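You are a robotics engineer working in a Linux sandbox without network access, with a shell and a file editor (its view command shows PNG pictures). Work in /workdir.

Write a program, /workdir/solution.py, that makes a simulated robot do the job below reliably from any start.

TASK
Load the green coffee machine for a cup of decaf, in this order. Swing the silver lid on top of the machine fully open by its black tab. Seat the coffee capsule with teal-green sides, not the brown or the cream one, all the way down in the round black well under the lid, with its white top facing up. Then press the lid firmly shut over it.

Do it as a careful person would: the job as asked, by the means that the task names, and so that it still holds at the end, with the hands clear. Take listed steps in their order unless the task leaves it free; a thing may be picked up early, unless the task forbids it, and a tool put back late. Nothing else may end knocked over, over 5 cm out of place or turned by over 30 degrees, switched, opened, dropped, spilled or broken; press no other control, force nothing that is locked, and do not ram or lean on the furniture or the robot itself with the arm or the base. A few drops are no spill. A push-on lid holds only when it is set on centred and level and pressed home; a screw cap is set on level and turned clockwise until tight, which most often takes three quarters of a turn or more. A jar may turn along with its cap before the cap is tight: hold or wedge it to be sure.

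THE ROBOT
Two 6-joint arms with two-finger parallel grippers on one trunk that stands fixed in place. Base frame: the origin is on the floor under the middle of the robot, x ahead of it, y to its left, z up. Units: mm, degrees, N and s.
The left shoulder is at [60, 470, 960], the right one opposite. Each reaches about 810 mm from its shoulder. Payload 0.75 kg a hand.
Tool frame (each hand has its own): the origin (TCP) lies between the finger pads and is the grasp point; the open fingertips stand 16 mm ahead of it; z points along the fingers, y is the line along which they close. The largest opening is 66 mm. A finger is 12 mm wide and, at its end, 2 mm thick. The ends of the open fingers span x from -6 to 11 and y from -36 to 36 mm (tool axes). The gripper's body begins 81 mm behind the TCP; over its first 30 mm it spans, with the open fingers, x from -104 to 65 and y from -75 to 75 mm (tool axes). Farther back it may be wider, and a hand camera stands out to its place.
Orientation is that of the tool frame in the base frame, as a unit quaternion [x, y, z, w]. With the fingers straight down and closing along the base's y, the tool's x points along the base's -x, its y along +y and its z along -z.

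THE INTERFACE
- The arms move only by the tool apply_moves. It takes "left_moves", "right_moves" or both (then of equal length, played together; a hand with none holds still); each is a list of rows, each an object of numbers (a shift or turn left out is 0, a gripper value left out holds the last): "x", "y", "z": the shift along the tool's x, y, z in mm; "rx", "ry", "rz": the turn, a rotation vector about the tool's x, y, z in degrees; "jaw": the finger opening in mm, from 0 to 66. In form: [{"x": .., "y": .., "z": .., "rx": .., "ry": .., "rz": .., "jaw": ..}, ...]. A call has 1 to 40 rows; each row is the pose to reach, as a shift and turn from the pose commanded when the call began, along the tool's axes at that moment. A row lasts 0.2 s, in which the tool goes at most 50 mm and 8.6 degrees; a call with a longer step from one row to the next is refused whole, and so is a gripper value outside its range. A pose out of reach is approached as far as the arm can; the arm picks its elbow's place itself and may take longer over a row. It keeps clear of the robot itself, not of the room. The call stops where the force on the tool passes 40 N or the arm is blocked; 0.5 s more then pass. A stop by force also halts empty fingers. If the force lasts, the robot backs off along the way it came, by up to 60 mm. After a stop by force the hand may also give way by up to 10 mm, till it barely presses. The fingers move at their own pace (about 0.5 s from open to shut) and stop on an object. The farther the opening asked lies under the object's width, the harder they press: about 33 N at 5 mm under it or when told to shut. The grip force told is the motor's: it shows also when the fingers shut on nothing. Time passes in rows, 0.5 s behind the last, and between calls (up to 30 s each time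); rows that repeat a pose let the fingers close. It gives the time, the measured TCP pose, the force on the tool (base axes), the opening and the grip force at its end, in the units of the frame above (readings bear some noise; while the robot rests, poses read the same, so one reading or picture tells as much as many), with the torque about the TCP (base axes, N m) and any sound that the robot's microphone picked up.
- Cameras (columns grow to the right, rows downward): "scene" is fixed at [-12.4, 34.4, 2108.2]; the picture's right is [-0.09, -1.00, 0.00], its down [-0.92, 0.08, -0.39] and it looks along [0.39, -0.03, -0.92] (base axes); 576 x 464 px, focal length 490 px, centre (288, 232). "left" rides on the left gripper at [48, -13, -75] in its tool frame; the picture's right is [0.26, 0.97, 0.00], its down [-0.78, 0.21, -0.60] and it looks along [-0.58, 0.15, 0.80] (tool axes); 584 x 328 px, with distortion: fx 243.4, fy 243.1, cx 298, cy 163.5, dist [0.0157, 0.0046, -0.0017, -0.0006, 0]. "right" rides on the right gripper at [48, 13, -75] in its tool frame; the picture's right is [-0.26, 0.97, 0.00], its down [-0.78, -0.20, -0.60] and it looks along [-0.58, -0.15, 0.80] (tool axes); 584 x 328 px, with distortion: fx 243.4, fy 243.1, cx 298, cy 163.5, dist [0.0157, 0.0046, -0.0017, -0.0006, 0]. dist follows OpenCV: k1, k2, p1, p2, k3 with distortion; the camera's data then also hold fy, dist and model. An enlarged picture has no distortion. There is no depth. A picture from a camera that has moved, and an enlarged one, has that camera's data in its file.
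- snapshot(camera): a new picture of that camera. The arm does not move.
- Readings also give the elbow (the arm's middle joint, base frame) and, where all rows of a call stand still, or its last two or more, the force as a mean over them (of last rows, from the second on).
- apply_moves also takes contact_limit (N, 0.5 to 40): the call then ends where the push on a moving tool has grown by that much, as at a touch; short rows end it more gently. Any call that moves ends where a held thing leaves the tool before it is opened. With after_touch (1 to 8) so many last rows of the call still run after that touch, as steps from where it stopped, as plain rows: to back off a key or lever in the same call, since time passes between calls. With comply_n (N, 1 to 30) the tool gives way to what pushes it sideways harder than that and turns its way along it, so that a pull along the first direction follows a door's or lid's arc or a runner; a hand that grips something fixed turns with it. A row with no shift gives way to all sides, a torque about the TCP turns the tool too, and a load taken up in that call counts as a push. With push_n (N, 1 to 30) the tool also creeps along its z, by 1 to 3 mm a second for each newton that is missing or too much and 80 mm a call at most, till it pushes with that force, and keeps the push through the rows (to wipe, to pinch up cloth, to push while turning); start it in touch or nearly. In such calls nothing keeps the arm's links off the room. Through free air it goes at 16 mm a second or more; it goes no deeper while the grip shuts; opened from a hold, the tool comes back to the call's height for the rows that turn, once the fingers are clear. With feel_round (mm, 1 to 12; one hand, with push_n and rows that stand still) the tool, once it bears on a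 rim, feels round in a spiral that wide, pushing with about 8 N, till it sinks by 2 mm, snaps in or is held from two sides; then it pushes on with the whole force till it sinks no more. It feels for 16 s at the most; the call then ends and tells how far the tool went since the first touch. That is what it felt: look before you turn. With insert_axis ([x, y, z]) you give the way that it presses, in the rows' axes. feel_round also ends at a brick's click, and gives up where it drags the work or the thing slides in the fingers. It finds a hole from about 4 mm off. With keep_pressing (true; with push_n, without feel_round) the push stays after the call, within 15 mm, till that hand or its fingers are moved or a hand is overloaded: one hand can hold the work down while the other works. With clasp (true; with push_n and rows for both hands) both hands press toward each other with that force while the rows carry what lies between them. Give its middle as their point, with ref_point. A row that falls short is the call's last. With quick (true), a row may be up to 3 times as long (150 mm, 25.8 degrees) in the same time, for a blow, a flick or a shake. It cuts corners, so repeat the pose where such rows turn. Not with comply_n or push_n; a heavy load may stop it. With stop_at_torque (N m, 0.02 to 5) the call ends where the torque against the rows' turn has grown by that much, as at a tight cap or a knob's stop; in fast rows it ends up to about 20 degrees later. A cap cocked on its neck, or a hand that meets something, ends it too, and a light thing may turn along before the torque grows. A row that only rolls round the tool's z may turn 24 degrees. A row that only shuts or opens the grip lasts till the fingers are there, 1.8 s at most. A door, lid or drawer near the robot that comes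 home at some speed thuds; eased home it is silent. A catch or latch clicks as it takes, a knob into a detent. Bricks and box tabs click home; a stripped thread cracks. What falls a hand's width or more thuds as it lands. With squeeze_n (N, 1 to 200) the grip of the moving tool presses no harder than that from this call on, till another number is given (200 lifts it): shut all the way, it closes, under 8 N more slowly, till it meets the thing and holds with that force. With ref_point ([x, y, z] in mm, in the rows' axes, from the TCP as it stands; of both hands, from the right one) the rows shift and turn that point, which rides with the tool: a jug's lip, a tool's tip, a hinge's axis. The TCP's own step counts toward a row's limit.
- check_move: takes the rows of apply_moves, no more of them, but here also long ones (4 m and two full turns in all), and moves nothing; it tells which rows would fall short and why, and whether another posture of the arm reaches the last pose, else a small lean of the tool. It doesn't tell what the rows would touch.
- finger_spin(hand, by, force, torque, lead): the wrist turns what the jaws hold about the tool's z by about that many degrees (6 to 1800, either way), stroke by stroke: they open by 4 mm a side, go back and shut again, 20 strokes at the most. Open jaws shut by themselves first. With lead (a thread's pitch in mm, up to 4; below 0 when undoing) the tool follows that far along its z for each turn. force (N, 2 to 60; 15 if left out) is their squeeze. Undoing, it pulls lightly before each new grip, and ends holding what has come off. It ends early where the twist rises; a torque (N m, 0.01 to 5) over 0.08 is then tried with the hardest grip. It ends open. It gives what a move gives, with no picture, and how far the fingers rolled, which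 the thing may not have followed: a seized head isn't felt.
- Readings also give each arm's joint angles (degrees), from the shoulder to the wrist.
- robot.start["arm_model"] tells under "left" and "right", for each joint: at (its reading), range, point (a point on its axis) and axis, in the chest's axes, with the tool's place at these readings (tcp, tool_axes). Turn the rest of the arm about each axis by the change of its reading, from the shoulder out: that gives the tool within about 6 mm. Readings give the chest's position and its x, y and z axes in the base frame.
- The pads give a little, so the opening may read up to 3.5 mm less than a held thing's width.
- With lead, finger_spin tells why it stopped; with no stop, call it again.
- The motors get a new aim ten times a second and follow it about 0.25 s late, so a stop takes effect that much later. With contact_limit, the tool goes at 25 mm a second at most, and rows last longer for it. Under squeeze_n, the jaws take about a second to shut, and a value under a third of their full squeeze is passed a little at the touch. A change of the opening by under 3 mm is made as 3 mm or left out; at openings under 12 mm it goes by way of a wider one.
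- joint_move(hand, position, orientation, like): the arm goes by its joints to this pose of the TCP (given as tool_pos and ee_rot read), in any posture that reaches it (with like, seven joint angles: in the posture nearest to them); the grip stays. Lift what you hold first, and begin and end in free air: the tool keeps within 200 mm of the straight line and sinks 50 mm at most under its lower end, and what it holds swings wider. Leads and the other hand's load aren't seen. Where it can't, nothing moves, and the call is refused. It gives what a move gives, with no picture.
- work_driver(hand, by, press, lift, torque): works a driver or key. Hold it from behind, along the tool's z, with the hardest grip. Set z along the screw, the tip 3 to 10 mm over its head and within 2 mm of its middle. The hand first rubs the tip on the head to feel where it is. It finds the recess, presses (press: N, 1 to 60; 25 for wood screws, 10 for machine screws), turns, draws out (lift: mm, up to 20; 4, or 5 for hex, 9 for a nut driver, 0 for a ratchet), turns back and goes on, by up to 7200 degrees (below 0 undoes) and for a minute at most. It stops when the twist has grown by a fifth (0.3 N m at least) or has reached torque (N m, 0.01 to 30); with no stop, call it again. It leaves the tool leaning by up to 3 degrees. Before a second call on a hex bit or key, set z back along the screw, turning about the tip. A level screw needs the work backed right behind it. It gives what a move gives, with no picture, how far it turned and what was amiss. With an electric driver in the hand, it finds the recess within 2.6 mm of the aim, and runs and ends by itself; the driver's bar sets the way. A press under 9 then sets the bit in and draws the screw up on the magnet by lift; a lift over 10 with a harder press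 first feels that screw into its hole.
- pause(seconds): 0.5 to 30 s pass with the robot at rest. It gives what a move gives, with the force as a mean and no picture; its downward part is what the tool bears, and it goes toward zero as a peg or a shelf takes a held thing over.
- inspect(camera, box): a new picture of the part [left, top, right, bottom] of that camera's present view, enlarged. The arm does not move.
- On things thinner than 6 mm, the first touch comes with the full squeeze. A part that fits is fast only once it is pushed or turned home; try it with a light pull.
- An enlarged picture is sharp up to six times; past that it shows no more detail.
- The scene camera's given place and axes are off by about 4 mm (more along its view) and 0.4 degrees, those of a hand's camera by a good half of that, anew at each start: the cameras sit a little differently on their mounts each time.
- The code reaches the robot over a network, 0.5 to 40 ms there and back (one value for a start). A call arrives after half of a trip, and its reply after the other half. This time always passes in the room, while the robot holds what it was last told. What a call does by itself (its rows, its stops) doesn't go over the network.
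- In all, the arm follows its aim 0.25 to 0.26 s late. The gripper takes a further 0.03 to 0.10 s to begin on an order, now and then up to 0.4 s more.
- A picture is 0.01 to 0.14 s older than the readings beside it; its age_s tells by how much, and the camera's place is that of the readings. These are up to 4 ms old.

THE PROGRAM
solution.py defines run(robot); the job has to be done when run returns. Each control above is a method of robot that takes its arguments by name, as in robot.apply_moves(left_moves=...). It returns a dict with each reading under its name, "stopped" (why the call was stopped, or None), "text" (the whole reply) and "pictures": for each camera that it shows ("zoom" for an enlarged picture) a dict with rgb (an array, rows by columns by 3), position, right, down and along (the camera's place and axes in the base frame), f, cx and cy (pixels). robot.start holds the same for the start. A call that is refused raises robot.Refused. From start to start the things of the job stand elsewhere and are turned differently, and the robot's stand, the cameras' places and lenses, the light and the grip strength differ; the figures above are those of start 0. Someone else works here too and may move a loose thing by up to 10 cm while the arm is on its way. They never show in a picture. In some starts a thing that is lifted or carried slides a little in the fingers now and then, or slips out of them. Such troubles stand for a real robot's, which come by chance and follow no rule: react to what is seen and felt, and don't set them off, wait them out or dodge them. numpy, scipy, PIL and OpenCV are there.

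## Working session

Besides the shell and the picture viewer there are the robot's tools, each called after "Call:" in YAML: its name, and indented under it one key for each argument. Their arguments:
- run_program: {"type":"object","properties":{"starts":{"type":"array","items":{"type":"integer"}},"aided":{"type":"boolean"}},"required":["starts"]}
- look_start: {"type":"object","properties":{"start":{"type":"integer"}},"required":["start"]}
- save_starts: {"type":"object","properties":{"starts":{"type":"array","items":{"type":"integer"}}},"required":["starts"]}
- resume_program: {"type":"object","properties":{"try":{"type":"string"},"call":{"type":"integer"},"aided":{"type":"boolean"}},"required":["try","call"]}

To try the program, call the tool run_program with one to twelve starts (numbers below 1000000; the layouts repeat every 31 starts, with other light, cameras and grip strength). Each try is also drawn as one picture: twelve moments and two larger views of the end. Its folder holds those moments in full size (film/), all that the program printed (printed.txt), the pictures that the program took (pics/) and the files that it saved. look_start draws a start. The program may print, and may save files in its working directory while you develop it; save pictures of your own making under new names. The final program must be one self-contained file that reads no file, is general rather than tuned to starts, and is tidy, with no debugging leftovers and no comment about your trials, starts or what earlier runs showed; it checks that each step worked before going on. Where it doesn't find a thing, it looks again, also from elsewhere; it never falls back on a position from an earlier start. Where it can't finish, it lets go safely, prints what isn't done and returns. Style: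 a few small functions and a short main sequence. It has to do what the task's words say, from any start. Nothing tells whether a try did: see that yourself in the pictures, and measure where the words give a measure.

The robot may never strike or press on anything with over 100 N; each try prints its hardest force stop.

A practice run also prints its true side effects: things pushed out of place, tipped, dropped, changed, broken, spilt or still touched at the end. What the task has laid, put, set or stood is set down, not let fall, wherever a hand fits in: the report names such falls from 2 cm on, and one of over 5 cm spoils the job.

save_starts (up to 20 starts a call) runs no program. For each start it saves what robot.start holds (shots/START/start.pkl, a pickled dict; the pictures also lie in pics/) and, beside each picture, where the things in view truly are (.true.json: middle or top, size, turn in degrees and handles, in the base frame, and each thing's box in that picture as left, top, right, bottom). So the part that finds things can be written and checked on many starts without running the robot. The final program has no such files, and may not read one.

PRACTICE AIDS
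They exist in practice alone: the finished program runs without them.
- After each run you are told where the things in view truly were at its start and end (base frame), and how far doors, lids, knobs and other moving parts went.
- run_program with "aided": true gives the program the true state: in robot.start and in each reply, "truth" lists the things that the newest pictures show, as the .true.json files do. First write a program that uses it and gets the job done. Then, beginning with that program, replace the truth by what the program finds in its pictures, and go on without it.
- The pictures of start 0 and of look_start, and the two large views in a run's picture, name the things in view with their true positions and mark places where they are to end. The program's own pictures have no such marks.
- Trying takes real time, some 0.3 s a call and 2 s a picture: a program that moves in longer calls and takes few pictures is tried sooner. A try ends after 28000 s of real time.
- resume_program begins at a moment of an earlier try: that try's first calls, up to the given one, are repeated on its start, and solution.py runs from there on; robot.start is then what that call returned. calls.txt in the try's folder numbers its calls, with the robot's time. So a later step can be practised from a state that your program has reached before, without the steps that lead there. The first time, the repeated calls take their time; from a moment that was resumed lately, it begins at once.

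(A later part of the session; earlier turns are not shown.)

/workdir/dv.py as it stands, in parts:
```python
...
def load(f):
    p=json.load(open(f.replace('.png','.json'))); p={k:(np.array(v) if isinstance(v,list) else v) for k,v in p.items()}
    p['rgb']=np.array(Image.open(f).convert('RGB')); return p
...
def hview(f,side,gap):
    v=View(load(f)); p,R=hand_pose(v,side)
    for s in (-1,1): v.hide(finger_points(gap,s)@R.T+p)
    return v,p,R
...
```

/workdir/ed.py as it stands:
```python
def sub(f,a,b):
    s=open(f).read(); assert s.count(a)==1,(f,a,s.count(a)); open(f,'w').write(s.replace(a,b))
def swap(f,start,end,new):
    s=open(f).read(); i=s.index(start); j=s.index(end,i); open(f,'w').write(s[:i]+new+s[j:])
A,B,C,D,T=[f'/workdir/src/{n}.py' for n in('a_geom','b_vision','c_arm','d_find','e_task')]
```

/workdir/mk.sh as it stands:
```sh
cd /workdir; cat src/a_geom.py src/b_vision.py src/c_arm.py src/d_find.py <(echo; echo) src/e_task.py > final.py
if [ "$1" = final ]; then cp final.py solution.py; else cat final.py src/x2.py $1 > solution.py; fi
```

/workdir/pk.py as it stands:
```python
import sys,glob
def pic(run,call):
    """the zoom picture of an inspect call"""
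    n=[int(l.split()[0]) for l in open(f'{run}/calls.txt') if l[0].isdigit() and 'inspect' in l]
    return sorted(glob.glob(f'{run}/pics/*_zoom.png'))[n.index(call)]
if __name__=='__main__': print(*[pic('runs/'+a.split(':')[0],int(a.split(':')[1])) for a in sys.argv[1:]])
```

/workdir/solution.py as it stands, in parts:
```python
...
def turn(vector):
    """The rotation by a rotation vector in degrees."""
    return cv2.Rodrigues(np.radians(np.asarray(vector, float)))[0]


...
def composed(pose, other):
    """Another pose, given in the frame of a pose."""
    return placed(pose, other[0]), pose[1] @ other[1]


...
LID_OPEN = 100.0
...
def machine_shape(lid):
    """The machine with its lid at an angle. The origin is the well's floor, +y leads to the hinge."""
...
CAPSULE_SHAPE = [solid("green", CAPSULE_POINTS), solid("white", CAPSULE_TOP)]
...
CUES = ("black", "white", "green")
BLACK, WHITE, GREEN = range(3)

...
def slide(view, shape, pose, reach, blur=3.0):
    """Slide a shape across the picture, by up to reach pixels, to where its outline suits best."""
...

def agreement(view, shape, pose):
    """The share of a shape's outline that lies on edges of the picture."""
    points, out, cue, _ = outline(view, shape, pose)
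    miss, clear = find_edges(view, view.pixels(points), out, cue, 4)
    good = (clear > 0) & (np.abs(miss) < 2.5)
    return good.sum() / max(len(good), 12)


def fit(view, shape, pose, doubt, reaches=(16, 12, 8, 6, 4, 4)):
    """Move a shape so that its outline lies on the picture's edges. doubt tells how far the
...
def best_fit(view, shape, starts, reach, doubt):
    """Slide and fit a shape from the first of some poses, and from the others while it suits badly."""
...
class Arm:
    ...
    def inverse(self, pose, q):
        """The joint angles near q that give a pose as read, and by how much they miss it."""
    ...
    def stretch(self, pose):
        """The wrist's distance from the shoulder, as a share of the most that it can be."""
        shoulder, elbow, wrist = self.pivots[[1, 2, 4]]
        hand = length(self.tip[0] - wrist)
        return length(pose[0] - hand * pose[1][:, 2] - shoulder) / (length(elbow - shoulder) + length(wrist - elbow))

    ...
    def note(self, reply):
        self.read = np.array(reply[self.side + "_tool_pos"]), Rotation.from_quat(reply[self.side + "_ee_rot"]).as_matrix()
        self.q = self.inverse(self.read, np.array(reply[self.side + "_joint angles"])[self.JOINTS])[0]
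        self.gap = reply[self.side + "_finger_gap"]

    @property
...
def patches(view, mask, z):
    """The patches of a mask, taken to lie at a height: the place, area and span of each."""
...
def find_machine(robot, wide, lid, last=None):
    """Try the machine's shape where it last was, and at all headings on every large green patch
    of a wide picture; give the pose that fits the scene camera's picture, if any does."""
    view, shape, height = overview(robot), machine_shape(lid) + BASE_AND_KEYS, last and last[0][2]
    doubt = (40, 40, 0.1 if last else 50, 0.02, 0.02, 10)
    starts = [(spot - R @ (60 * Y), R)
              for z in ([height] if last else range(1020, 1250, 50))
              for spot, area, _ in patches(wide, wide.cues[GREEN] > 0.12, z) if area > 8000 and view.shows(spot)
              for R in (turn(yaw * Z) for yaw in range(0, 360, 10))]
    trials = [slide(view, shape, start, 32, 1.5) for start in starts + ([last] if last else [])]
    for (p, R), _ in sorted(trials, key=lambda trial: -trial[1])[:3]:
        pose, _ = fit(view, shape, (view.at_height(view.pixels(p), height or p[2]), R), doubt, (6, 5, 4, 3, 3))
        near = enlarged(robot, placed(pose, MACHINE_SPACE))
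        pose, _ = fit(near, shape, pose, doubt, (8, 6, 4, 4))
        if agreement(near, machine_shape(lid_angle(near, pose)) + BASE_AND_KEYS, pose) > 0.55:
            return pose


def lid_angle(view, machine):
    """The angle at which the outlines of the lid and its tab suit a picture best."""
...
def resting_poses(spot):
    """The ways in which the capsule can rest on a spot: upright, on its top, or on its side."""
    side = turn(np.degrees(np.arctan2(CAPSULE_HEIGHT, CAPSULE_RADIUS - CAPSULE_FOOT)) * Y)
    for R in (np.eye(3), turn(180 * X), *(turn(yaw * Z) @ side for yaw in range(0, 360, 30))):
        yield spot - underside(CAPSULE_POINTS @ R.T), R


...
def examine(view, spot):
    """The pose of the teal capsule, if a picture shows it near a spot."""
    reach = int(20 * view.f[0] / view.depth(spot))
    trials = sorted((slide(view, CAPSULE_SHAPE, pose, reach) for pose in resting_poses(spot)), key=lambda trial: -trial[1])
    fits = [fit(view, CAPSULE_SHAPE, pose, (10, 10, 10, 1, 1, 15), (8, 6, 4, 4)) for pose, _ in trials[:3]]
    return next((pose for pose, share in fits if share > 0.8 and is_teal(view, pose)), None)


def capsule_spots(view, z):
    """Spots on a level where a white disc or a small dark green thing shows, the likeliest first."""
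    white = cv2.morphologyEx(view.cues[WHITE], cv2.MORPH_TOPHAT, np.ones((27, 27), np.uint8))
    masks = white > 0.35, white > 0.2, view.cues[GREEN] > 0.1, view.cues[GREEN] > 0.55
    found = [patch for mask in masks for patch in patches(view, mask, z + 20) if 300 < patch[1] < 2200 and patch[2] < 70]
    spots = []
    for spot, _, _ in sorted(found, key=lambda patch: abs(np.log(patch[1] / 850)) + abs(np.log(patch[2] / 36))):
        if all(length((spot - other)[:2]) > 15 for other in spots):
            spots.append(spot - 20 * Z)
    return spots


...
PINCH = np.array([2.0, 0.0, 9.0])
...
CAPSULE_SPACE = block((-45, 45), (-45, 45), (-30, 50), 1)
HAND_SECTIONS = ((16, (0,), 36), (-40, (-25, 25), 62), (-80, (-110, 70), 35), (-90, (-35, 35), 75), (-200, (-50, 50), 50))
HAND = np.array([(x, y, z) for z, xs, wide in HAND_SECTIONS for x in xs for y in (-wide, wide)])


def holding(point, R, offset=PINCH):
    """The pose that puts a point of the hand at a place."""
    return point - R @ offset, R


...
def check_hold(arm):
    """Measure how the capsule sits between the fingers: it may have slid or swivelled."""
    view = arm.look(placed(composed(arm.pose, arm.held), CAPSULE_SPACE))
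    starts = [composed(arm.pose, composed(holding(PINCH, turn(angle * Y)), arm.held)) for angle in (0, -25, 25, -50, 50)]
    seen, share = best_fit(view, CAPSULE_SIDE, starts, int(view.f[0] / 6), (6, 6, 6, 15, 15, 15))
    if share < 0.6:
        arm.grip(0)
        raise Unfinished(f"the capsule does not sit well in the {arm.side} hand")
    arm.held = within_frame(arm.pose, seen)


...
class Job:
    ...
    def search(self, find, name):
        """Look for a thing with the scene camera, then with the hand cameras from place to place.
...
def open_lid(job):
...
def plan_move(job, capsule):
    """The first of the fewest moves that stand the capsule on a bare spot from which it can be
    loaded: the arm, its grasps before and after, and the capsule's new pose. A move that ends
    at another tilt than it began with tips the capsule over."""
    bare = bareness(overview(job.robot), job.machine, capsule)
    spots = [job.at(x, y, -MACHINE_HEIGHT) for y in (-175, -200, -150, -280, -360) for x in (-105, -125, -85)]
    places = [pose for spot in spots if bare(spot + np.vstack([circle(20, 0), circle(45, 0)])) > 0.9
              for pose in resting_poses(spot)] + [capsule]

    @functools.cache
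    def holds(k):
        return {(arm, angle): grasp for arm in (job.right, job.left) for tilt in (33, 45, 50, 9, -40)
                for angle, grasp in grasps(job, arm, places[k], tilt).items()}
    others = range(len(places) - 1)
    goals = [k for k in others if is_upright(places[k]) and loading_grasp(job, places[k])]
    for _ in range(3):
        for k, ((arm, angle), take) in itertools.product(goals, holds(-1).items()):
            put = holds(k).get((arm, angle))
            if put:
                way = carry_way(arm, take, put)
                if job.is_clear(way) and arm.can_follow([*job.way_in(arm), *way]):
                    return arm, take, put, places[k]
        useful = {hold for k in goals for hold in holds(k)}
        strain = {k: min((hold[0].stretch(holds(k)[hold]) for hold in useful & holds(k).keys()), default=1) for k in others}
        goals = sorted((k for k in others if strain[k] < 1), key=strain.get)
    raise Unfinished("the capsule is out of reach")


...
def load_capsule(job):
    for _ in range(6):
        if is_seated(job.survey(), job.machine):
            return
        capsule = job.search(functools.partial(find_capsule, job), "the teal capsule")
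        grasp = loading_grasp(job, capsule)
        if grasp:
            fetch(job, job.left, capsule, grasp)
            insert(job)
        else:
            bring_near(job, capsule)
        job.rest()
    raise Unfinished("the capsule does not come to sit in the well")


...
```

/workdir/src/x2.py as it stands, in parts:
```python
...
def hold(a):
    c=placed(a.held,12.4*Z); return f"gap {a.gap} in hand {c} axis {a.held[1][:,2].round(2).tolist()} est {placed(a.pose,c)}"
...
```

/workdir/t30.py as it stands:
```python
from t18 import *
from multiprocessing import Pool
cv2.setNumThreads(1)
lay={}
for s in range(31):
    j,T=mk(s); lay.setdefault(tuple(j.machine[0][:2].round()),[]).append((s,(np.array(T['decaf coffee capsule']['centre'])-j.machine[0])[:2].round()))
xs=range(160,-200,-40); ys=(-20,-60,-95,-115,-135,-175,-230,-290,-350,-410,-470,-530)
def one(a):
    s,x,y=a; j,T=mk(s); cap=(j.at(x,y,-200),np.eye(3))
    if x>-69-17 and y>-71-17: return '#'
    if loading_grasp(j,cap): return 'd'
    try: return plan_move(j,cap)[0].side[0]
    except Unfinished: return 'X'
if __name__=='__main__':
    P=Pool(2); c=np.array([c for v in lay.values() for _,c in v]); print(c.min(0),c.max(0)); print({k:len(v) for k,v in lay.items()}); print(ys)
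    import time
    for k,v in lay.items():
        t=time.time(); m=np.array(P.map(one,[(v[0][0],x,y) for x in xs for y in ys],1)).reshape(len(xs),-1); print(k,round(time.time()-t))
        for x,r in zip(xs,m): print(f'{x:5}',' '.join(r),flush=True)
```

```bash
cd /workdir && pkill -f t30.py; cat > p4.py <<'E'
from ed import *
sub(C,"""        self.read = np.array(reply[self.side + "_tool_pos"]), Rotation.from_quat(reply[self.side + "_ee_rot"]).as_matrix()
        self.q = self.inverse(self.read, np.array(reply[self.side + "_joint angles"])[self.JOINTS])[0]
        self.gap = reply[self.side + "_finger_gap"]
""","""        point, quaternion, joints, self.gap = (
            reply[f"{self.side}_{name}"] for name in ("tool_pos", "ee_rot", "joint angles", "finger_gap"))
        self.read = np.array(point), Rotation.from_quat(quaternion).as_matrix()
        self.q = self.inverse(self.read, np.array(joints)[self.JOINTS])[0]
""")
sub(D,"""    trials = sorted((slide(view, CAPSULE_SHAPE, pose, reach) for pose in resting_poses(spot)), key=lambda trial: -trial[1])
    fits = [fit(view, CAPSULE_SHAPE, pose, (10, 10, 10, 1, 1, 15), (8, 6, 4, 4)) for pose, _ in trials[:3]]
""","""    poses = likeliest(view, CAPSULE_SHAPE, resting_poses(spot), reach)
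    fits = [fit(view, CAPSULE_SHAPE, pose, (10, 10, 10, 1, 1, 15), (8, 6, 4, 4)) for pose in poses]
""")
sub(D,"""    trials = [slide(view, shape, start, 32, 1.5) for start in starts + ([last] if last else [])]
    for (p, R), _ in sorted(trials, key=lambda trial: -trial[1])[:3]:
""","""    for p, R in likeliest(view, shape, starts + ([last] if last else []), 32, 1.5):
""")
sub(B,"def agreement(",'''def likeliest(view, shape, starts, reach, blur=3.0):
    """The three poses that suit best when a shape is slid from each of many."""
    trials = [slide(view, shape, start, reach, blur) for start in starts]
    return [pose for pose, _ in sorted(trials, key=lambda trial: -trial[1])[:3]]


def agreement(''')
sub(D,"""    found = [patch for mask in masks for patch in patches(view, mask, z + 20) if 300 < patch[1] < 2200 and patch[2] < 70]
""","""    found = [(spot, area, span) for mask in masks for spot, area, span in patches(view, mask, z + 20)
             if 300 < area < 2200 and span < 70]
""")
sub(T,"""HAND_SECTIONS = ((16, (0,), 36), (-40, (-25, 25), 62), (-80, (-110, 70), 35), (-90, (-35, 35), 75), (-200, (-50, 50), 50))
""","""HAND_SECTIONS = ((16, (0,), 36), (-40, (-25, 25), 62), (-80, (-110, 70), 35), (-90, (-35, 35), 75),
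                 (-200, (-50, 50), 50))
""")
sub(T,"""    starts = [composed(arm.pose, composed(holding(PINCH, turn(angle * Y)), arm.held)) for angle in (0, -25, 25, -50, 50)]
""","""    swivels = [holding(PINCH, turn(angle * Y)) for angle in (0, -25, 25, -50, 50)]
    starts = [composed(arm.pose, composed(swivel, arm.held)) for swivel in swivels]
""")
sub(T,"""        strain = {k: min((hold[0].stretch(holds(k)[hold]) for hold in useful & holds(k).keys()), default=1) for k in others}
""","""        strain = {k: min((hold[0].stretch(holds(k)[hold]) for hold in useful & holds(k).keys()), default=1)
                  for k in others}
""")
sub(T,"""            return
        capsule = job.search(""","""            return
        if job.lid < LID_OPEN - 10:
            open_lid(job)
        capsule = job.search(""")
sub(B,"BLACK, WHITE, GREEN = range(3)","WHITE, GREEN = CUES.index(\"white\"), CUES.index(\"green\")")
E
python3 p4.py && bash mk.sh final && awk 'length>120' solution.py | wc -l && python3 - <<'E'
from dv import *
import pk
view,p,R=hview(pk.pic('runs/021_start29',9),'left',66)
far=(p+np.array([-500,0,0]),np.eye(3)); side=(p+np.array([100,900,0]),np.eye(3))
for pose in (far,side): print(best_fit(view,machine_shape(0),[pose],50,(15,15,15,3,3,3))[1], lid_angle(view,pose))
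E
cp solution.py v/final_a.py
```

```text
0
0 0.0
0 0.0
```

Call:
run_program:
  starts: [200,201,202,203,204,205,206,207,208,209,210,211]
  aided: false

```text
start 200: the program ran to its end; ended at 176 s after 144 calls; force stops 0; side effects: none; picture: runs/025_start200/film.png
truly, at the start (base frame, mm): coffee machine lid middle [440.0, 51.0, 1173.0], turned to -0.0 degrees (shut 0.0, open 100.0); decaf coffee capsule middle [354.0, -392.0, 948.0], turned -104.0 degrees; coffee machine capsule well top [440.0, 55.0, 1136.0], turned 0.0 degrees; coffee machine plug middle [340.0, 323.0, 1026.0], turned 0.0 degrees; coffee machine cord middle [356.0, 277.0, 951.0]; coffee machine small cup key middle [410.0, 170.0, 1138.0], slid to -0.0 (shut 0.0, open 2.0); coffee machine large cup key middle [470.0, 170.0, 1138.0], slid to -0.0 (shut 0.0, open 2.0); coffee machine middle [497.0, 105.0, 1052.0], turned 0.0 degrees; stirring spoon middle [480.0, -160.0, 940.0], turned -165.0 degrees; coffee machine tank middle [568.0, 170.0, 1034.0], turned 0.0 degrees; milk frother plug middle [680.0, 323.0, 1026.0], turned 0.0 degrees; wrapped shortbread middle [570.0, -180.0, 943.0], turned -150.0 degrees
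truly, at the end (base frame, mm): coffee machine lid middle [439.0, 52.0, 1173.0], turned to -0.0 degrees (shut 0.0, open 100.0); decaf coffee capsule middle [439.0, 57.0, 1148.0], turned -21.0 degrees; coffee machine capsule well top [439.0, 56.0, 1136.0], turned 0.0 degrees; coffee machine plug middle [340.0, 323.0, 1026.0], turned 0.0 degrees; coffee machine small cup key middle [410.0, 171.0, 1138.0], slid to -0.0 (shut 0.0, open 2.0); coffee machine large cup key middle [470.0, 171.0, 1138.0], slid to -0.0 (shut 0.0, open 2.0); coffee machine cord middle [356.0, 277.0, 951.0]; coffee machine middle [497.0, 106.0, 1052.0], turned 0.0 degrees; coffee machine tank middle [568.0, 170.0, 1034.0], turned 0.0 degrees
truly, parts that move: coffee machine lid turns from 0 (shut) to 100 (open) degrees: -0 at the start, -0 to 100 on the way, -0 at the end; coffee machine small cup key slides from 0 (shut) to 2 (open) mm: -0 at the start, -0 to -0 on the way, -0 at the end; coffee machine large cup key slides from 0 (shut) to 2 (open) mm: -0 at the start, -0 to -0 on the way, -0 at the end; milk frother start key slides from 0 (shut) to 2 (open) mm: -0 at the start, -0 to -0 on the way, -0 at the end
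The machine is loaded and shut.

start 201: the program ran to its end; ended at 190 s after 161 calls; force stops 0; side effects: none; picture: runs/025_start201/film.png
truly, at the start (base frame, mm): coffee machine lid middle [440.0, 51.0, 1173.0], turned to -0.0 degrees (shut 0.0, open 100.0); decaf coffee capsule middle [348.0, -409.0, 948.0], turned 147.0 degrees; coffee machine capsule well top [440.0, 55.0, 1136.0], turned 0.0 degrees; coffee machine plug middle [340.0, 323.0, 1026.0], turned 0.0 degrees; coffee machine cord middle [356.0, 277.0, 951.0]; coffee machine small cup key middle [410.0, 170.0, 1138.0], slid to -0.0 (shut 0.0, open 2.0); coffee machine large cup key middle [470.0, 170.0, 1138.0], slid to -0.0 (shut 0.0, open 2.0); coffee machine middle [497.0, 105.0, 1052.0], turned 0.0 degrees; stirring spoon middle [480.0, -160.0, 940.0], turned -165.0 degrees; coffee machine tank middle [568.0, 170.0, 1034.0], turned 0.0 degrees; milk frother plug middle [680.0, 323.0, 1026.0], turned 0.0 degrees
truly, at the end (base frame, mm): coffee machine lid middle [440.0, 51.0, 1173.0], turned to -0.0 degrees (shut 0.0, open 100.0); decaf coffee capsule middle [439.0, 55.0, 1148.0], turned -126.0 degrees; coffee machine capsule well top [440.0, 55.0, 1136.0], turned 0.0 degrees; coffee machine plug middle [340.0, 323.0, 1026.0], turned 0.0 degrees; coffee machine small cup key middle [410.0, 170.0, 1138.0], slid to -0.0 (shut 0.0, open 2.0); coffee machine large cup key middle [470.0, 170.0, 1138.0], slid to -0.0 (shut 0.0, open 2.0); coffee machine cord middle [356.0, 277.0, 951.0]; coffee machine middle [497.0, 105.0, 1052.0], turned 0.0 degrees; coffee machine tank middle [568.0, 170.0, 1034.0], turned 0.0 degrees
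truly, parts that move: coffee machine lid turns from 0 (shut) to 100 (open) degrees: -0 at the start, -0 to 100 on the way, -0 at the end; coffee machine small cup key slides from 0 (shut) to 2 (open) mm: -0 at the start, -0 to -0 on the way, -0 at the end; coffee machine large cup key slides from 0 (shut) to 2 (open) mm: -0 at the start, -0 to -0 on the way, -0 at the end
load_capsule: the right hand's camera does not show the thing where it was
The machine is loaded and shut.

start 202: the program ran to its end; ended at 195 s after 201 calls; force stops 0; side effects: none; picture: runs/025_start202/film.png
truly, at the start (base frame, mm): coffee machine lid middle [440.0, 51.0, 1173.0], turned to -0.0 degrees (shut 0.0, open 100.0); decaf coffee capsule middle [287.0, -282.0, 948.0], turned -128.0 degrees; coffee machine capsule well top [440.0, 55.0, 1136.0], turned 0.0 degrees; coffee machine plug middle [340.0, 323.0, 1026.0], turned 0.0 degrees; coffee machine cord middle [356.0, 277.0, 951.0]; coffee machine small cup key middle [410.0, 170.0, 1138.0], slid to -0.0 (shut 0.0, open 2.0); coffee machine large cup key middle [470.0, 170.0, 1138.0], slid to -0.0 (shut 0.0, open 2.0); coffee machine middle [497.0, 105.0, 1052.0], turned 0.0 degrees; stirring spoon middle [480.0, -160.0, 940.0], turned -165.0 degrees; coffee machine tank middle [568.0, 170.0, 1034.0], turned 0.0 degrees; milk frother plug middle [680.0, 323.0, 1026.0], turned 0.0 degrees
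truly, at the end (base frame, mm): coffee machine lid middle [440.0, 51.0, 1173.0], turned to -0.0 degrees (shut 0.0, open 100.0); coffee machine capsule well top [440.0, 55.0, 1136.0], turned 0.0 degrees; coffee machine plug middle [340.0, 323.0, 1026.0], turned 0.0 degrees; coffee machine small cup key middle [410.0, 170.0, 1138.0], slid to -0.0 (shut 0.0, open 2.0); coffee machine large cup key middle [470.0, 170.0, 1138.0], slid to -0.0 (shut 0.0, open 2.0); coffee machine cord middle [356.0, 277.0, 951.0]; coffee machine middle [497.0, 105.0, 1052.0], turned 0.0 degrees; coffee machine tank middle [568.0, 170.0, 1034.0], turned 0.0 degrees
truly, parts that move: coffee machine lid turns from 0 (shut) to 100 (open) degrees: -0 at the start, -0 to 100 on the way, -0 at the end; coffee machine small cup key slides from 0 (shut) to 2 (open) mm: -0 at the start, -0 to -0 on the way, -0 at the end; coffee machine large cup key slides from 0 (shut) to 2 (open) mm: -0 at the start, -0 to -0 on the way, -0 at the end
load_capsule: the right hand's camera does not show the thing where it was
The machine is loaded and shut.

start 203: the program ran to its end; ended at 169 s after 143 calls; force stops 0; side effects: none; picture: runs/025_start203/film.png
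truly, at the start (base frame, mm): coffee machine lid middle [590.0, 201.0, 1173.0], turned to -0.0 degrees (shut 0.0, open 100.0); decaf coffee capsule middle [482.0, -130.0, 948.0], turned -156.0 degrees; coffee machine capsule well top [590.0, 205.0, 1136.0], turned 0.0 degrees; coffee machine plug middle [490.0, 473.0, 1026.0], turned 0.0 degrees; coffee machine cord middle [506.0, 427.0, 951.0]; coffee machine small cup key middle [560.0, 320.0, 1138.0], slid to -0.0 (shut 0.0, open 2.0); coffee machine large cup key middle [620.0, 320.0, 1138.0], slid to -0.0 (shut 0.0, open 2.0); coffee machine middle [647.0, 255.0, 1052.0], turned 0.0 degrees
truly, at the end (base frame, mm): coffee machine lid middle [589.0, 202.0, 1173.0], turned to -0.0 degrees (shut 0.0, open 100.0); decaf coffee capsule middle [590.0, 206.0, 1148.0], turned -100.0 degrees; coffee machine capsule well top [589.0, 206.0, 1136.0], turned 0.0 degrees; coffee machine small cup key middle [560.0, 321.0, 1138.0], slid to -0.0 (shut 0.0, open 2.0); coffee machine plug middle [490.0, 473.0, 1026.0], turned 0.0 degrees; coffee machine large cup key middle [620.0, 321.0, 1138.0], slid to -0.0 (shut 0.0, open 2.0); coffee machine cord middle [506.0, 427.0, 951.0]; coffee machine middle [647.0, 255.0, 1052.0], turned 0.0 degrees
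truly, parts that move: coffee machine lid turns from 0 (shut) to 100 (open) degrees: -0 at the start, -0 to 100 on the way, -0 at the end; coffee machine small cup key slides from 0 (shut) to 2 (open) mm: -0 at the start, -0 to -0 on the way, -0 at the end; coffee machine large cup key slides from 0 (shut) to 2 (open) mm: -0 at the start, -0 to -0 on the way, -0 at the end; milk frother start key slides from 0 (shut) to 2 (open) mm: -0 at the start, -0 to -0 on the way, -0 at the end
The machine is loaded and shut.

start 204: the program ran to its end; ended at 174 s after 143 calls; force stops 0; side effects: none; picture: runs/025_start204/film.png
truly, at the start (base frame, mm): coffee machine lid middle [440.0, 51.0, 1173.0], turned to -0.0 degrees (shut 0.0, open 100.0); decaf coffee capsule middle [345.0, -290.0, 948.0], turned 25.0 degrees; coffee machine capsule well top [440.0, 55.0, 1136.0], turned 0.0 degrees; coffee machine plug middle [340.0, 323.0, 1026.0], turned 0.0 degrees; coffee machine cord middle [356.0, 277.0, 951.0]; coffee machine small cup key middle [410.0, 170.0, 1138.0], slid to -0.0 (shut 0.0, open 2.0); coffee machine large cup key middle [470.0, 170.0, 1138.0], slid to -0.0 (shut 0.0, open 2.0); coffee machine middle [497.0, 105.0, 1052.0], turned 0.0 degrees; stirring spoon middle [480.0, -160.0, 940.0], turned -165.0 degrees; coffee machine tank middle [568.0, 170.0, 1034.0], turned 0.0 degrees; milk frother plug middle [680.0, 323.0, 1026.0], turned 0.0 degrees
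truly, at the end (base frame, mm): coffee machine lid middle [440.0, 52.0, 1173.0], turned to -0.0 degrees (shut 0.0, open 100.0); decaf coffee capsule middle [441.0, 56.0, 1148.0], turned 91.0 degrees; coffee machine capsule well top [440.0, 55.0, 1136.0], turned 0.0 degrees; coffee machine plug middle [340.0, 323.0, 1026.0], turned 0.0 degrees; coffee machine small cup key middle [410.0, 170.0, 1138.0], slid to -0.0 (shut 0.0, open 2.0); coffee machine large cup key middle [470.0, 170.0, 1138.0], slid to -0.0 (shut 0.0, open 2.0); coffee machine cord middle [356.0, 277.0, 951.0]; coffee machine middle [497.0, 105.0, 1052.0], turned 0.0 degrees; coffee machine tank middle [568.0, 170.0, 1034.0], turned 0.0 degrees
truly, parts that move: coffee machine lid turns from 0 (shut) to 100 (open) degrees: -0 at the start, -0 to 100 on the way, -0 at the end; coffee machine small cup key slides from 0 (shut) to 2 (open) mm: -0 at the start, -0 to -0 on the way, -0 at the end; coffee machine large cup key slides from 0 (shut) to 2 (open) mm: -0 at the start, -0 to -0 on the way, -0 at the end; milk frother start key slides from 0 (shut) to 2 (open) mm: -0 at the start, -0 to -0 on the way, -0 at the end
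The machine is loaded and shut.

start 205: the program ran to its end; ended at 225 s after 193 calls; force stops 0; side effects: none; picture: runs/025_start205/film.png
truly, at the start (base frame, mm): coffee machine lid middle [490.0, 101.0, 1173.0], turned to -0.0 degrees (shut 0.0, open 100.0); decaf coffee capsule middle [373.0, -291.0, 948.0], turned -156.0 degrees; coffee machine capsule well top [490.0, 105.0, 1136.0], turned 0.0 degrees; coffee machine plug middle [390.0, 373.0, 1026.0], turned 0.0 degrees; coffee machine cord middle [406.0, 327.0, 951.0]; coffee machine small cup key middle [460.0, 220.0, 1138.0], slid to -0.0 (shut 0.0, open 2.0); coffee machine large cup key middle [520.0, 220.0, 1138.0], slid to -0.0 (shut 0.0, open 2.0); coffee machine middle [547.0, 155.0, 1052.0], turned 0.0 degrees; coffee machine tank middle [618.0, 220.0, 1034.0], turned 0.0 degrees
truly, at the end (base frame, mm): coffee machine lid middle [489.0, 102.0, 1173.0], turned to -0.0 degrees (shut 0.0, open 100.0); decaf coffee capsule middle [493.0, 107.0, 1148.0], turned -65.0 degrees; coffee machine capsule well top [489.0, 105.0, 1136.0], turned 0.0 degrees; coffee machine plug middle [390.0, 373.0, 1026.0], turned 0.0 degrees; coffee machine small cup key middle [460.0, 220.0, 1138.0], slid to -0.0 (shut 0.0, open 2.0); coffee machine large cup key middle [520.0, 220.0, 1138.0], slid to -0.0 (shut 0.0, open 2.0); coffee machine cord middle [406.0, 327.0, 951.0]; coffee machine middle [547.0, 155.0, 1052.0], turned 0.0 degrees; coffee machine tank middle [618.0, 220.0, 1034.0], turned 0.0 degrees
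truly, parts that move: coffee machine lid turns from 0 (shut) to 100 (open) degrees: -0 at the start, -0 to 100 on the way, -0 at the end; coffee machine small cup key slides from 0 (shut) to 2 (open) mm: -0 at the start, -0 to -0 on the way, -0 at the end; coffee machine large cup key slides from 0 (shut) to 2 (open) mm: -0 at the start, -0 to -0 on the way, -0 at the end
load_capsule: the left hand's camera does not show the thing where it was
The machine is loaded and shut.

start 206: the program ran to its end; ended at 184 s after 150 calls; force stops 0; side effects: none; picture: runs/025_start206/film.png
truly, at the start (base frame, mm): coffee machine lid middle [440.0, 101.0, 1173.0], turned to -0.0 degrees (shut 0.0, open 100.0); decaf coffee capsule middle [402.0, -228.0, 948.0], turned -83.0 degrees; coffee machine capsule well top [440.0, 105.0, 1136.0], turned 0.0 degrees; coffee machine plug middle [340.0, 373.0, 1026.0], turned 0.0 degrees; coffee machine cord middle [356.0, 327.0, 951.0]; coffee machine small cup key middle [410.0, 220.0, 1138.0], slid to -0.0 (shut 0.0, open 2.0); coffee machine large cup key middle [470.0, 220.0, 1138.0], slid to -0.0 (shut 0.0, open 2.0); coffee machine middle [497.0, 155.0, 1052.0], turned 0.0 degrees; coffee machine tank middle [568.0, 220.0, 1034.0], turned 0.0 degrees; milk frother plug middle [680.0, 373.0, 1026.0], turned 0.0 degrees
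truly, at the end (base frame, mm): coffee machine lid middle [439.0, 101.0, 1173.0], turned to -0.0 degrees (shut 0.0, open 100.0); decaf coffee capsule middle [438.0, 105.0, 1148.0], turned -13.0 degrees; coffee machine capsule well top [439.0, 105.0, 1136.0], turned 0.0 degrees; coffee machine plug middle [340.0, 373.0, 1026.0], turned 0.0 degrees; coffee machine small cup key middle [409.0, 220.0, 1138.0], slid to -0.0 (shut 0.0, open 2.0); coffee machine large cup key middle [469.0, 220.0, 1138.0], slid to -0.0 (shut 0.0, open 2.0); coffee machine cord middle [356.0, 327.0, 951.0]; coffee machine middle [496.0, 154.0, 1052.0], turned 0.0 degrees; coffee machine tank middle [567.0, 219.0, 1034.0], turned 0.0 degrees
truly, parts that move: coffee machine lid turns from 0 (shut) to 100 (open) degrees: -0 at the start, -0 to 100 on the way, -0 at the end; coffee machine small cup key slides from 0 (shut) to 2 (open) mm: -0 at the start, -0 to -0 on the way, -0 at the end; coffee machine large cup key slides from 0 (shut) to 2 (open) mm: -0 at the start, -0 to -0 on the way, -0 at the end; milk frother start key slides from 0 (shut) to 2 (open) mm: -0 at the start, -0 to -0 on the way, -0 at the end
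The machine is loaded and shut.

start 207: the program ran to its end; ended at 178 s after 145 calls; force stops 0; side effects: none; picture: runs/025_start207/film.png
truly, at the start (base frame, mm): coffee machine lid middle [590.0, 201.0, 1173.0], turned to -0.0 degrees (shut 0.0, open 100.0); decaf coffee capsule middle [495.0, -244.0, 948.0], turned 170.0 degrees; coffee machine capsule well top [590.0, 205.0, 1136.0], turned 0.0 degrees; coffee machine plug middle [490.0, 473.0, 1026.0], turned 0.0 degrees; coffee machine cord middle [506.0, 427.0, 951.0]; coffee machine small cup key middle [560.0, 320.0, 1138.0], slid to -0.0 (shut 0.0, open 2.0); coffee machine large cup key middle [620.0, 320.0, 1138.0], slid to -0.0 (shut 0.0, open 2.0); coffee machine middle [647.0, 255.0, 1052.0], turned 0.0 degrees
truly, at the end (base frame, mm): coffee machine lid middle [587.0, 202.0, 1173.0], turned to -0.0 degrees (shut 0.0, open 100.0); decaf coffee capsule middle [589.0, 210.0, 1148.0], turned -125.0 degrees; coffee machine capsule well top [587.0, 206.0, 1136.0], turned -1.0 degrees; coffee machine small cup key middle [559.0, 321.0, 1138.0], slid to -0.0 (shut 0.0, open 2.0); coffee machine plug middle [490.0, 473.0, 1026.0], turned 0.0 degrees; coffee machine large cup key middle [619.0, 320.0, 1138.0], slid to -0.0 (shut 0.0, open 2.0); coffee machine cord middle [506.0, 427.0, 951.0]; coffee machine middle [646.0, 255.0, 1052.0], turned -1.0 degrees
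truly, parts that move: coffee machine lid turns from 0 (shut) to 100 (open) degrees: -0 at the start, -0 to 100 on the way, -0 at the end; coffee machine small cup key slides from 0 (shut) to 2 (open) mm: -0 at the start, -0 to -0 on the way, -0 at the end; coffee machine large cup key slides from 0 (shut) to 2 (open) mm: -0 at the start, -0 to -0 on the way, -0 at the end
The machine is loaded and shut.

start 208: the program ran to its end; ended at 168 s after 140 calls; force stops 1, the hardest at 40 N; side effects: none; picture: runs/025_start208/film.png
truly, at the start (base frame, mm): coffee machine lid middle [440.0, 51.0, 1173.0], turned to -0.0 degrees (shut 0.0, open 100.0); decaf coffee capsule middle [504.0, -280.0, 948.0], turned 5.0 degrees; coffee machine capsule well top [440.0, 55.0, 1136.0], turned 0.0 degrees; coffee machine plug middle [340.0, 323.0, 1026.0], turned 0.0 degrees; coffee machine cord middle [356.0, 277.0, 951.0]; coffee machine small cup key middle [410.0, 170.0, 1138.0], slid to -0.0 (shut 0.0, open 2.0); coffee machine large cup key middle [470.0, 170.0, 1138.0], slid to -0.0 (shut 0.0, open 2.0); coffee machine middle [497.0, 105.0, 1052.0], turned 0.0 degrees; stirring spoon middle [480.0, -160.0, 940.0], turned -165.0 degrees; coffee machine tank middle [568.0, 170.0, 1034.0], turned 0.0 degrees; milk frother plug middle [680.0, 323.0, 1026.0], turned 0.0 degrees
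truly, at the end (base frame, mm): coffee machine lid middle [439.0, 52.0, 1173.0], turned to -0.0 degrees (shut 0.0, open 100.0); decaf coffee capsule middle [443.0, 58.0, 1148.0], turned 36.0 degrees; coffee machine capsule well top [439.0, 56.0, 1136.0], turned 0.0 degrees; coffee machine plug middle [340.0, 323.0, 1026.0], turned 0.0 degrees; coffee machine small cup key middle [410.0, 171.0, 1138.0], slid to -0.0 (shut 0.0, open 2.0); coffee machine large cup key middle [470.0, 170.0, 1138.0], slid to -0.0 (shut 0.0, open 2.0); coffee machine cord middle [356.0, 277.0, 951.0]; coffee machine middle [497.0, 105.0, 1052.0], turned 0.0 degrees; coffee machine tank middle [568.0, 170.0, 1034.0], turned 0.0 degrees
truly, parts that move: coffee machine lid turns from 0 (shut) to 100 (open) degrees: -0 at the start, -0 to 100 on the way, -0 at the end; coffee machine small cup key slides from 0 (shut) to 2 (open) mm: -0 at the start, -0 to -0 on the way, -0 at the end; coffee machine large cup key slides from 0 (shut) to 2 (open) mm: -0 at the start, -0 to -0 on the way, -0 at the end
The machine is loaded and shut.

start 209: the program ran to its end; ended at 179 s after 145 calls; force stops 0; side effects: none; picture: runs/025_start209/film.png
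truly, at the start (base frame, mm): coffee machine lid middle [590.0, 201.0, 1173.0], turned to -0.0 degrees (shut 0.0, open 100.0); decaf coffee capsule middle [524.0, -234.0, 948.0], turned 143.0 degrees; coffee machine capsule well top [590.0, 205.0, 1136.0], turned 0.0 degrees; coffee machine plug middle [490.0, 473.0, 1026.0], turned 0.0 degrees; coffee machine cord middle [506.0, 427.0, 951.0]; coffee machine small cup key middle [560.0, 320.0, 1138.0], slid to -0.0 (shut 0.0, open 2.0); coffee machine large cup key middle [620.0, 320.0, 1138.0], slid to -0.0 (shut 0.0, open 2.0); coffee machine middle [647.0, 255.0, 1052.0], turned 0.0 degrees
truly, at the end (base frame, mm): coffee machine lid middle [590.0, 201.0, 1173.0], turned to -0.0 degrees (shut 0.0, open 100.0); decaf coffee capsule middle [592.0, 206.0, 1148.0], turned -150.0 degrees; coffee machine capsule well top [590.0, 205.0, 1136.0], turned 0.0 degrees; coffee machine small cup key middle [560.0, 320.0, 1138.0], slid to -0.0 (shut 0.0, open 2.0); coffee machine plug middle [490.0, 473.0, 1026.0], turned 0.0 degrees; coffee machine large cup key middle [620.0, 320.0, 1138.0], slid to -0.0 (shut 0.0, open 2.0); coffee machine cord middle [506.0, 427.0, 951.0]; coffee machine middle [647.0, 255.0, 1052.0], turned 0.0 degrees
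truly, parts that move: coffee machine lid turns from 0 (shut) to 100 (open) degrees: -0 at the start, -0 to 100 on the way, -0 at the end; coffee machine small cup key slides from 0 (shut) to 2 (open) mm: -0 at the start, -0 to -0 on the way, -0 at the end; coffee machine large cup key slides from 0 (shut) to 2 (open) mm: -0 at the start, -0 to -0 on the way, -0 at the end
The machine is loaded and shut.

start 210: the program ran to its end; ended at 177 s after 141 calls; force stops 0; side effects: none; picture: runs/025_start210/film.png
truly, at the start (base frame, mm): coffee machine lid middle [440.0, 51.0, 1173.0], turned to -0.0 degrees (shut 0.0, open 100.0); decaf coffee capsule middle [354.0, -334.0, 948.0], turned -162.0 degrees; coffee machine capsule well top [440.0, 55.0, 1136.0], turned 0.0 degrees; coffee machine plug middle [340.0, 323.0, 1026.0], turned 0.0 degrees; coffee machine cord middle [356.0, 277.0, 951.0]; coffee machine small cup key middle [410.0, 170.0, 1138.0], slid to -0.0 (shut 0.0, open 2.0); coffee machine large cup key middle [470.0, 170.0, 1138.0], slid to -0.0 (shut 0.0, open 2.0); coffee machine middle [497.0, 105.0, 1052.0], turned 0.0 degrees; stirring spoon middle [480.0, -160.0, 940.0], turned -165.0 degrees; coffee machine tank middle [568.0, 170.0, 1034.0], turned 0.0 degrees; milk frother plug middle [680.0, 323.0, 1026.0], turned 0.0 degrees; wrapped shortbread middle [570.0, -180.0, 943.0], turned -150.0 degrees
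truly, at the end (base frame, mm): coffee machine lid middle [440.0, 51.0, 1173.0], turned to -0.0 degrees (shut 0.0, open 100.0); decaf coffee capsule middle [439.0, 54.0, 1148.0], turned -81.0 degrees; coffee machine capsule well top [440.0, 55.0, 1136.0], turned 0.0 degrees; coffee machine plug middle [340.0, 323.0, 1026.0], turned 0.0 degrees; coffee machine small cup key middle [410.0, 170.0, 1138.0], slid to -0.0 (shut 0.0, open 2.0); coffee machine large cup key middle [470.0, 170.0, 1138.0], slid to -0.0 (shut 0.0, open 2.0); coffee machine cord middle [356.0, 277.0, 951.0]; coffee machine middle [497.0, 105.0, 1052.0], turned 0.0 degrees; coffee machine tank middle [568.0, 170.0, 1034.0], turned 0.0 degrees
truly, parts that move: coffee machine lid turns from 0 (shut) to 100 (open) degrees: -0 at the start, -0 to 100 on the way, -0 at the end; coffee machine small cup key slides from 0 (shut) to 2 (open) mm: -0 at the start, -0 to -0 on the way, -0 at the end; coffee machine large cup key slides from 0 (shut) to 2 (open) mm: -0 at the start, -0 to -0 on the way, -0 at the end; milk frother start key slides from 0 (shut) to 2 (open) mm: -0 at the start, -0 to -0 on the way, -0 at the end
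The machine is loaded and shut.

start 211: the program ran to its end; ended at 188 s after 153 calls; force stops 0; side effects: none; picture: runs/025_start211/film.png
truly, at the start (base frame, mm): coffee machine lid middle [440.0, 51.0, 1173.0], turned to -0.0 degrees (shut 0.0, open 100.0); decaf coffee capsule middle [384.0, -318.0, 948.0], turned -23.0 degrees; coffee machine capsule well top [440.0, 55.0, 1136.0], turned 0.0 degrees; coffee machine plug middle [340.0, 323.0, 1026.0], turned 0.0 degrees; coffee machine cord middle [356.0, 277.0, 951.0]; coffee machine small cup key middle [410.0, 170.0, 1138.0], slid to -0.0 (shut 0.0, open 2.0); coffee machine large cup key middle [470.0, 170.0, 1138.0], slid to -0.0 (shut 0.0, open 2.0); coffee machine middle [497.0, 105.0, 1052.0], turned 0.0 degrees; stirring spoon middle [480.0, -160.0, 940.0], turned -165.0 degrees; coffee machine tank middle [568.0, 170.0, 1034.0], turned 0.0 degrees; milk frother plug middle [680.0, 323.0, 1026.0], turned 0.0 degrees
truly, at the end (base frame, mm): coffee machine lid middle [440.0, 50.0, 1173.0], turned to -0.0 degrees (shut 0.0, open 100.0); decaf coffee capsule middle [440.0, 53.0, 1148.0], turned 52.0 degrees; coffee machine capsule well top [440.0, 54.0, 1136.0], turned 0.0 degrees; coffee machine plug middle [340.0, 323.0, 1026.0], turned 0.0 degrees; coffee machine small cup key middle [410.0, 169.0, 1138.0], slid to -0.0 (shut 0.0, open 2.0); coffee machine large cup key middle [470.0, 169.0, 1138.0], slid to -0.0 (shut 0.0, open 2.0); coffee machine cord middle [356.0, 276.0, 951.0]; coffee machine middle [498.0, 104.0, 1052.0], turned 0.0 degrees; coffee machine tank middle [568.0, 170.0, 1034.0], turned 0.0 degrees
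truly, parts that move: coffee machine lid turns from 0 (shut) to 100 (open) degrees: -0 at the start, -0 to 100 on the way, -0 at the end; coffee machine small cup key slides from 0 (shut) to 2 (open) mm: -0 at the start, -0 to -0 on the way, -0 at the end; coffee machine large cup key slides from 0 (shut) to 2 (open) mm: -0 at the start, -0 to -0 on the way, -0 at the end; milk frother start key slides from 0 (shut) to 2 (open) mm: -0 at the start, -0 to -0 on the way, -0 at the end
load_capsule: the right hand's camera does not show the thing where it was
The machine is loaded and shut.
```

```bash
cd /workdir && cat > ver.py <<'E'
import sys,glob,json,numpy as np
from PIL import Image,ImageDraw
tiles=[]
for run in sorted(r for a in sys.argv[1:] for r in glob.glob(f'runs/{a}_start*')):
    Zs=sorted(glob.glob(run+'/pics/*_zoom.png')); sc=[f for f in Zs if json.load(open(f[:-3]+'json'))['position'][2]>1500]
    a=Image.open(sc[-1]).convert('RGB').resize((248,200),Image.LANCZOS); b=Image.open(Zs[-1]).convert('RGB').rotate(180).resize((356,200),Image.LANCZOS)
    t=Image.new('RGB',(606,202)); t.paste(a,(0,0)); t.paste(b,(248,0)); ImageDraw.Draw(t).text((3,3),run.split('start')[1],fill=(255,0,255)); tiles.append(np.array(t))
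while len(tiles)%3: tiles.append(tiles[0]*0)
Image.fromarray(np.vstack([np.hstack(tiles[i:i+3]) for i in range(0,len(tiles),3)])).save('v/a.png')
E
python3 ver.py 025; cat > rt.py <<'E'
import sys,glob,json,numpy as np
from PIL import Image,ImageDraw
rows=[]
for s in sys.argv[1:]:
    run=glob.glob(f'runs/{s}')[0]; S=sorted(glob.glob(run+'/pics/*_scene.png')); keep=[]
    for f in S:
        n=int(f.split('/')[-1][:3])
        if n>25 and (not keep or n-keep[-1][0]>12): keep.append((n,f))
    r=Image.new('RGB',(360*5,290))
    for k,(n,f) in enumerate(keep[:5]):
        r.paste(Image.open(f).convert('RGB').resize((360,290),Image.LANCZOS),(360*k,0)); ImageDraw.Draw(r).text((360*k+3,3),f'{s} {n}',fill=(255,0,255))
    rows.append(np.array(r))
Image.fromarray(np.vstack(rows)).save('v/b.png')
E
python3 rt.py 025_start201 025_start202 025_start205 025_start211; awk '{print $4}' runs/025_start202/calls.txt | uniq -c | awk '{printf "%s%s ", $1, substr($2,1,1)}'
```

```text
2a 2s 2i 2a 1i 1a 1i 1a 1i 16a 2s 2i 2s 2i 1s 43i 1a 2i 1a 1s 1a 1i 1a 1i 3a 2s 2i 1s 1i 1s 1a 1i 1a 1i 1a 1i 1a 1i 6a 1i 8a 2s 2i 1s 1i 3a 1i 1a 1i 1a 1i 1a 1i 3a 1i 2a 1i 1a 1i 1a 1i 3a 1i 7a 2s 2i 2s 2i 2a 1i 1a 1i 2a 1i 13a 1i 6a 1i 3a 
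```

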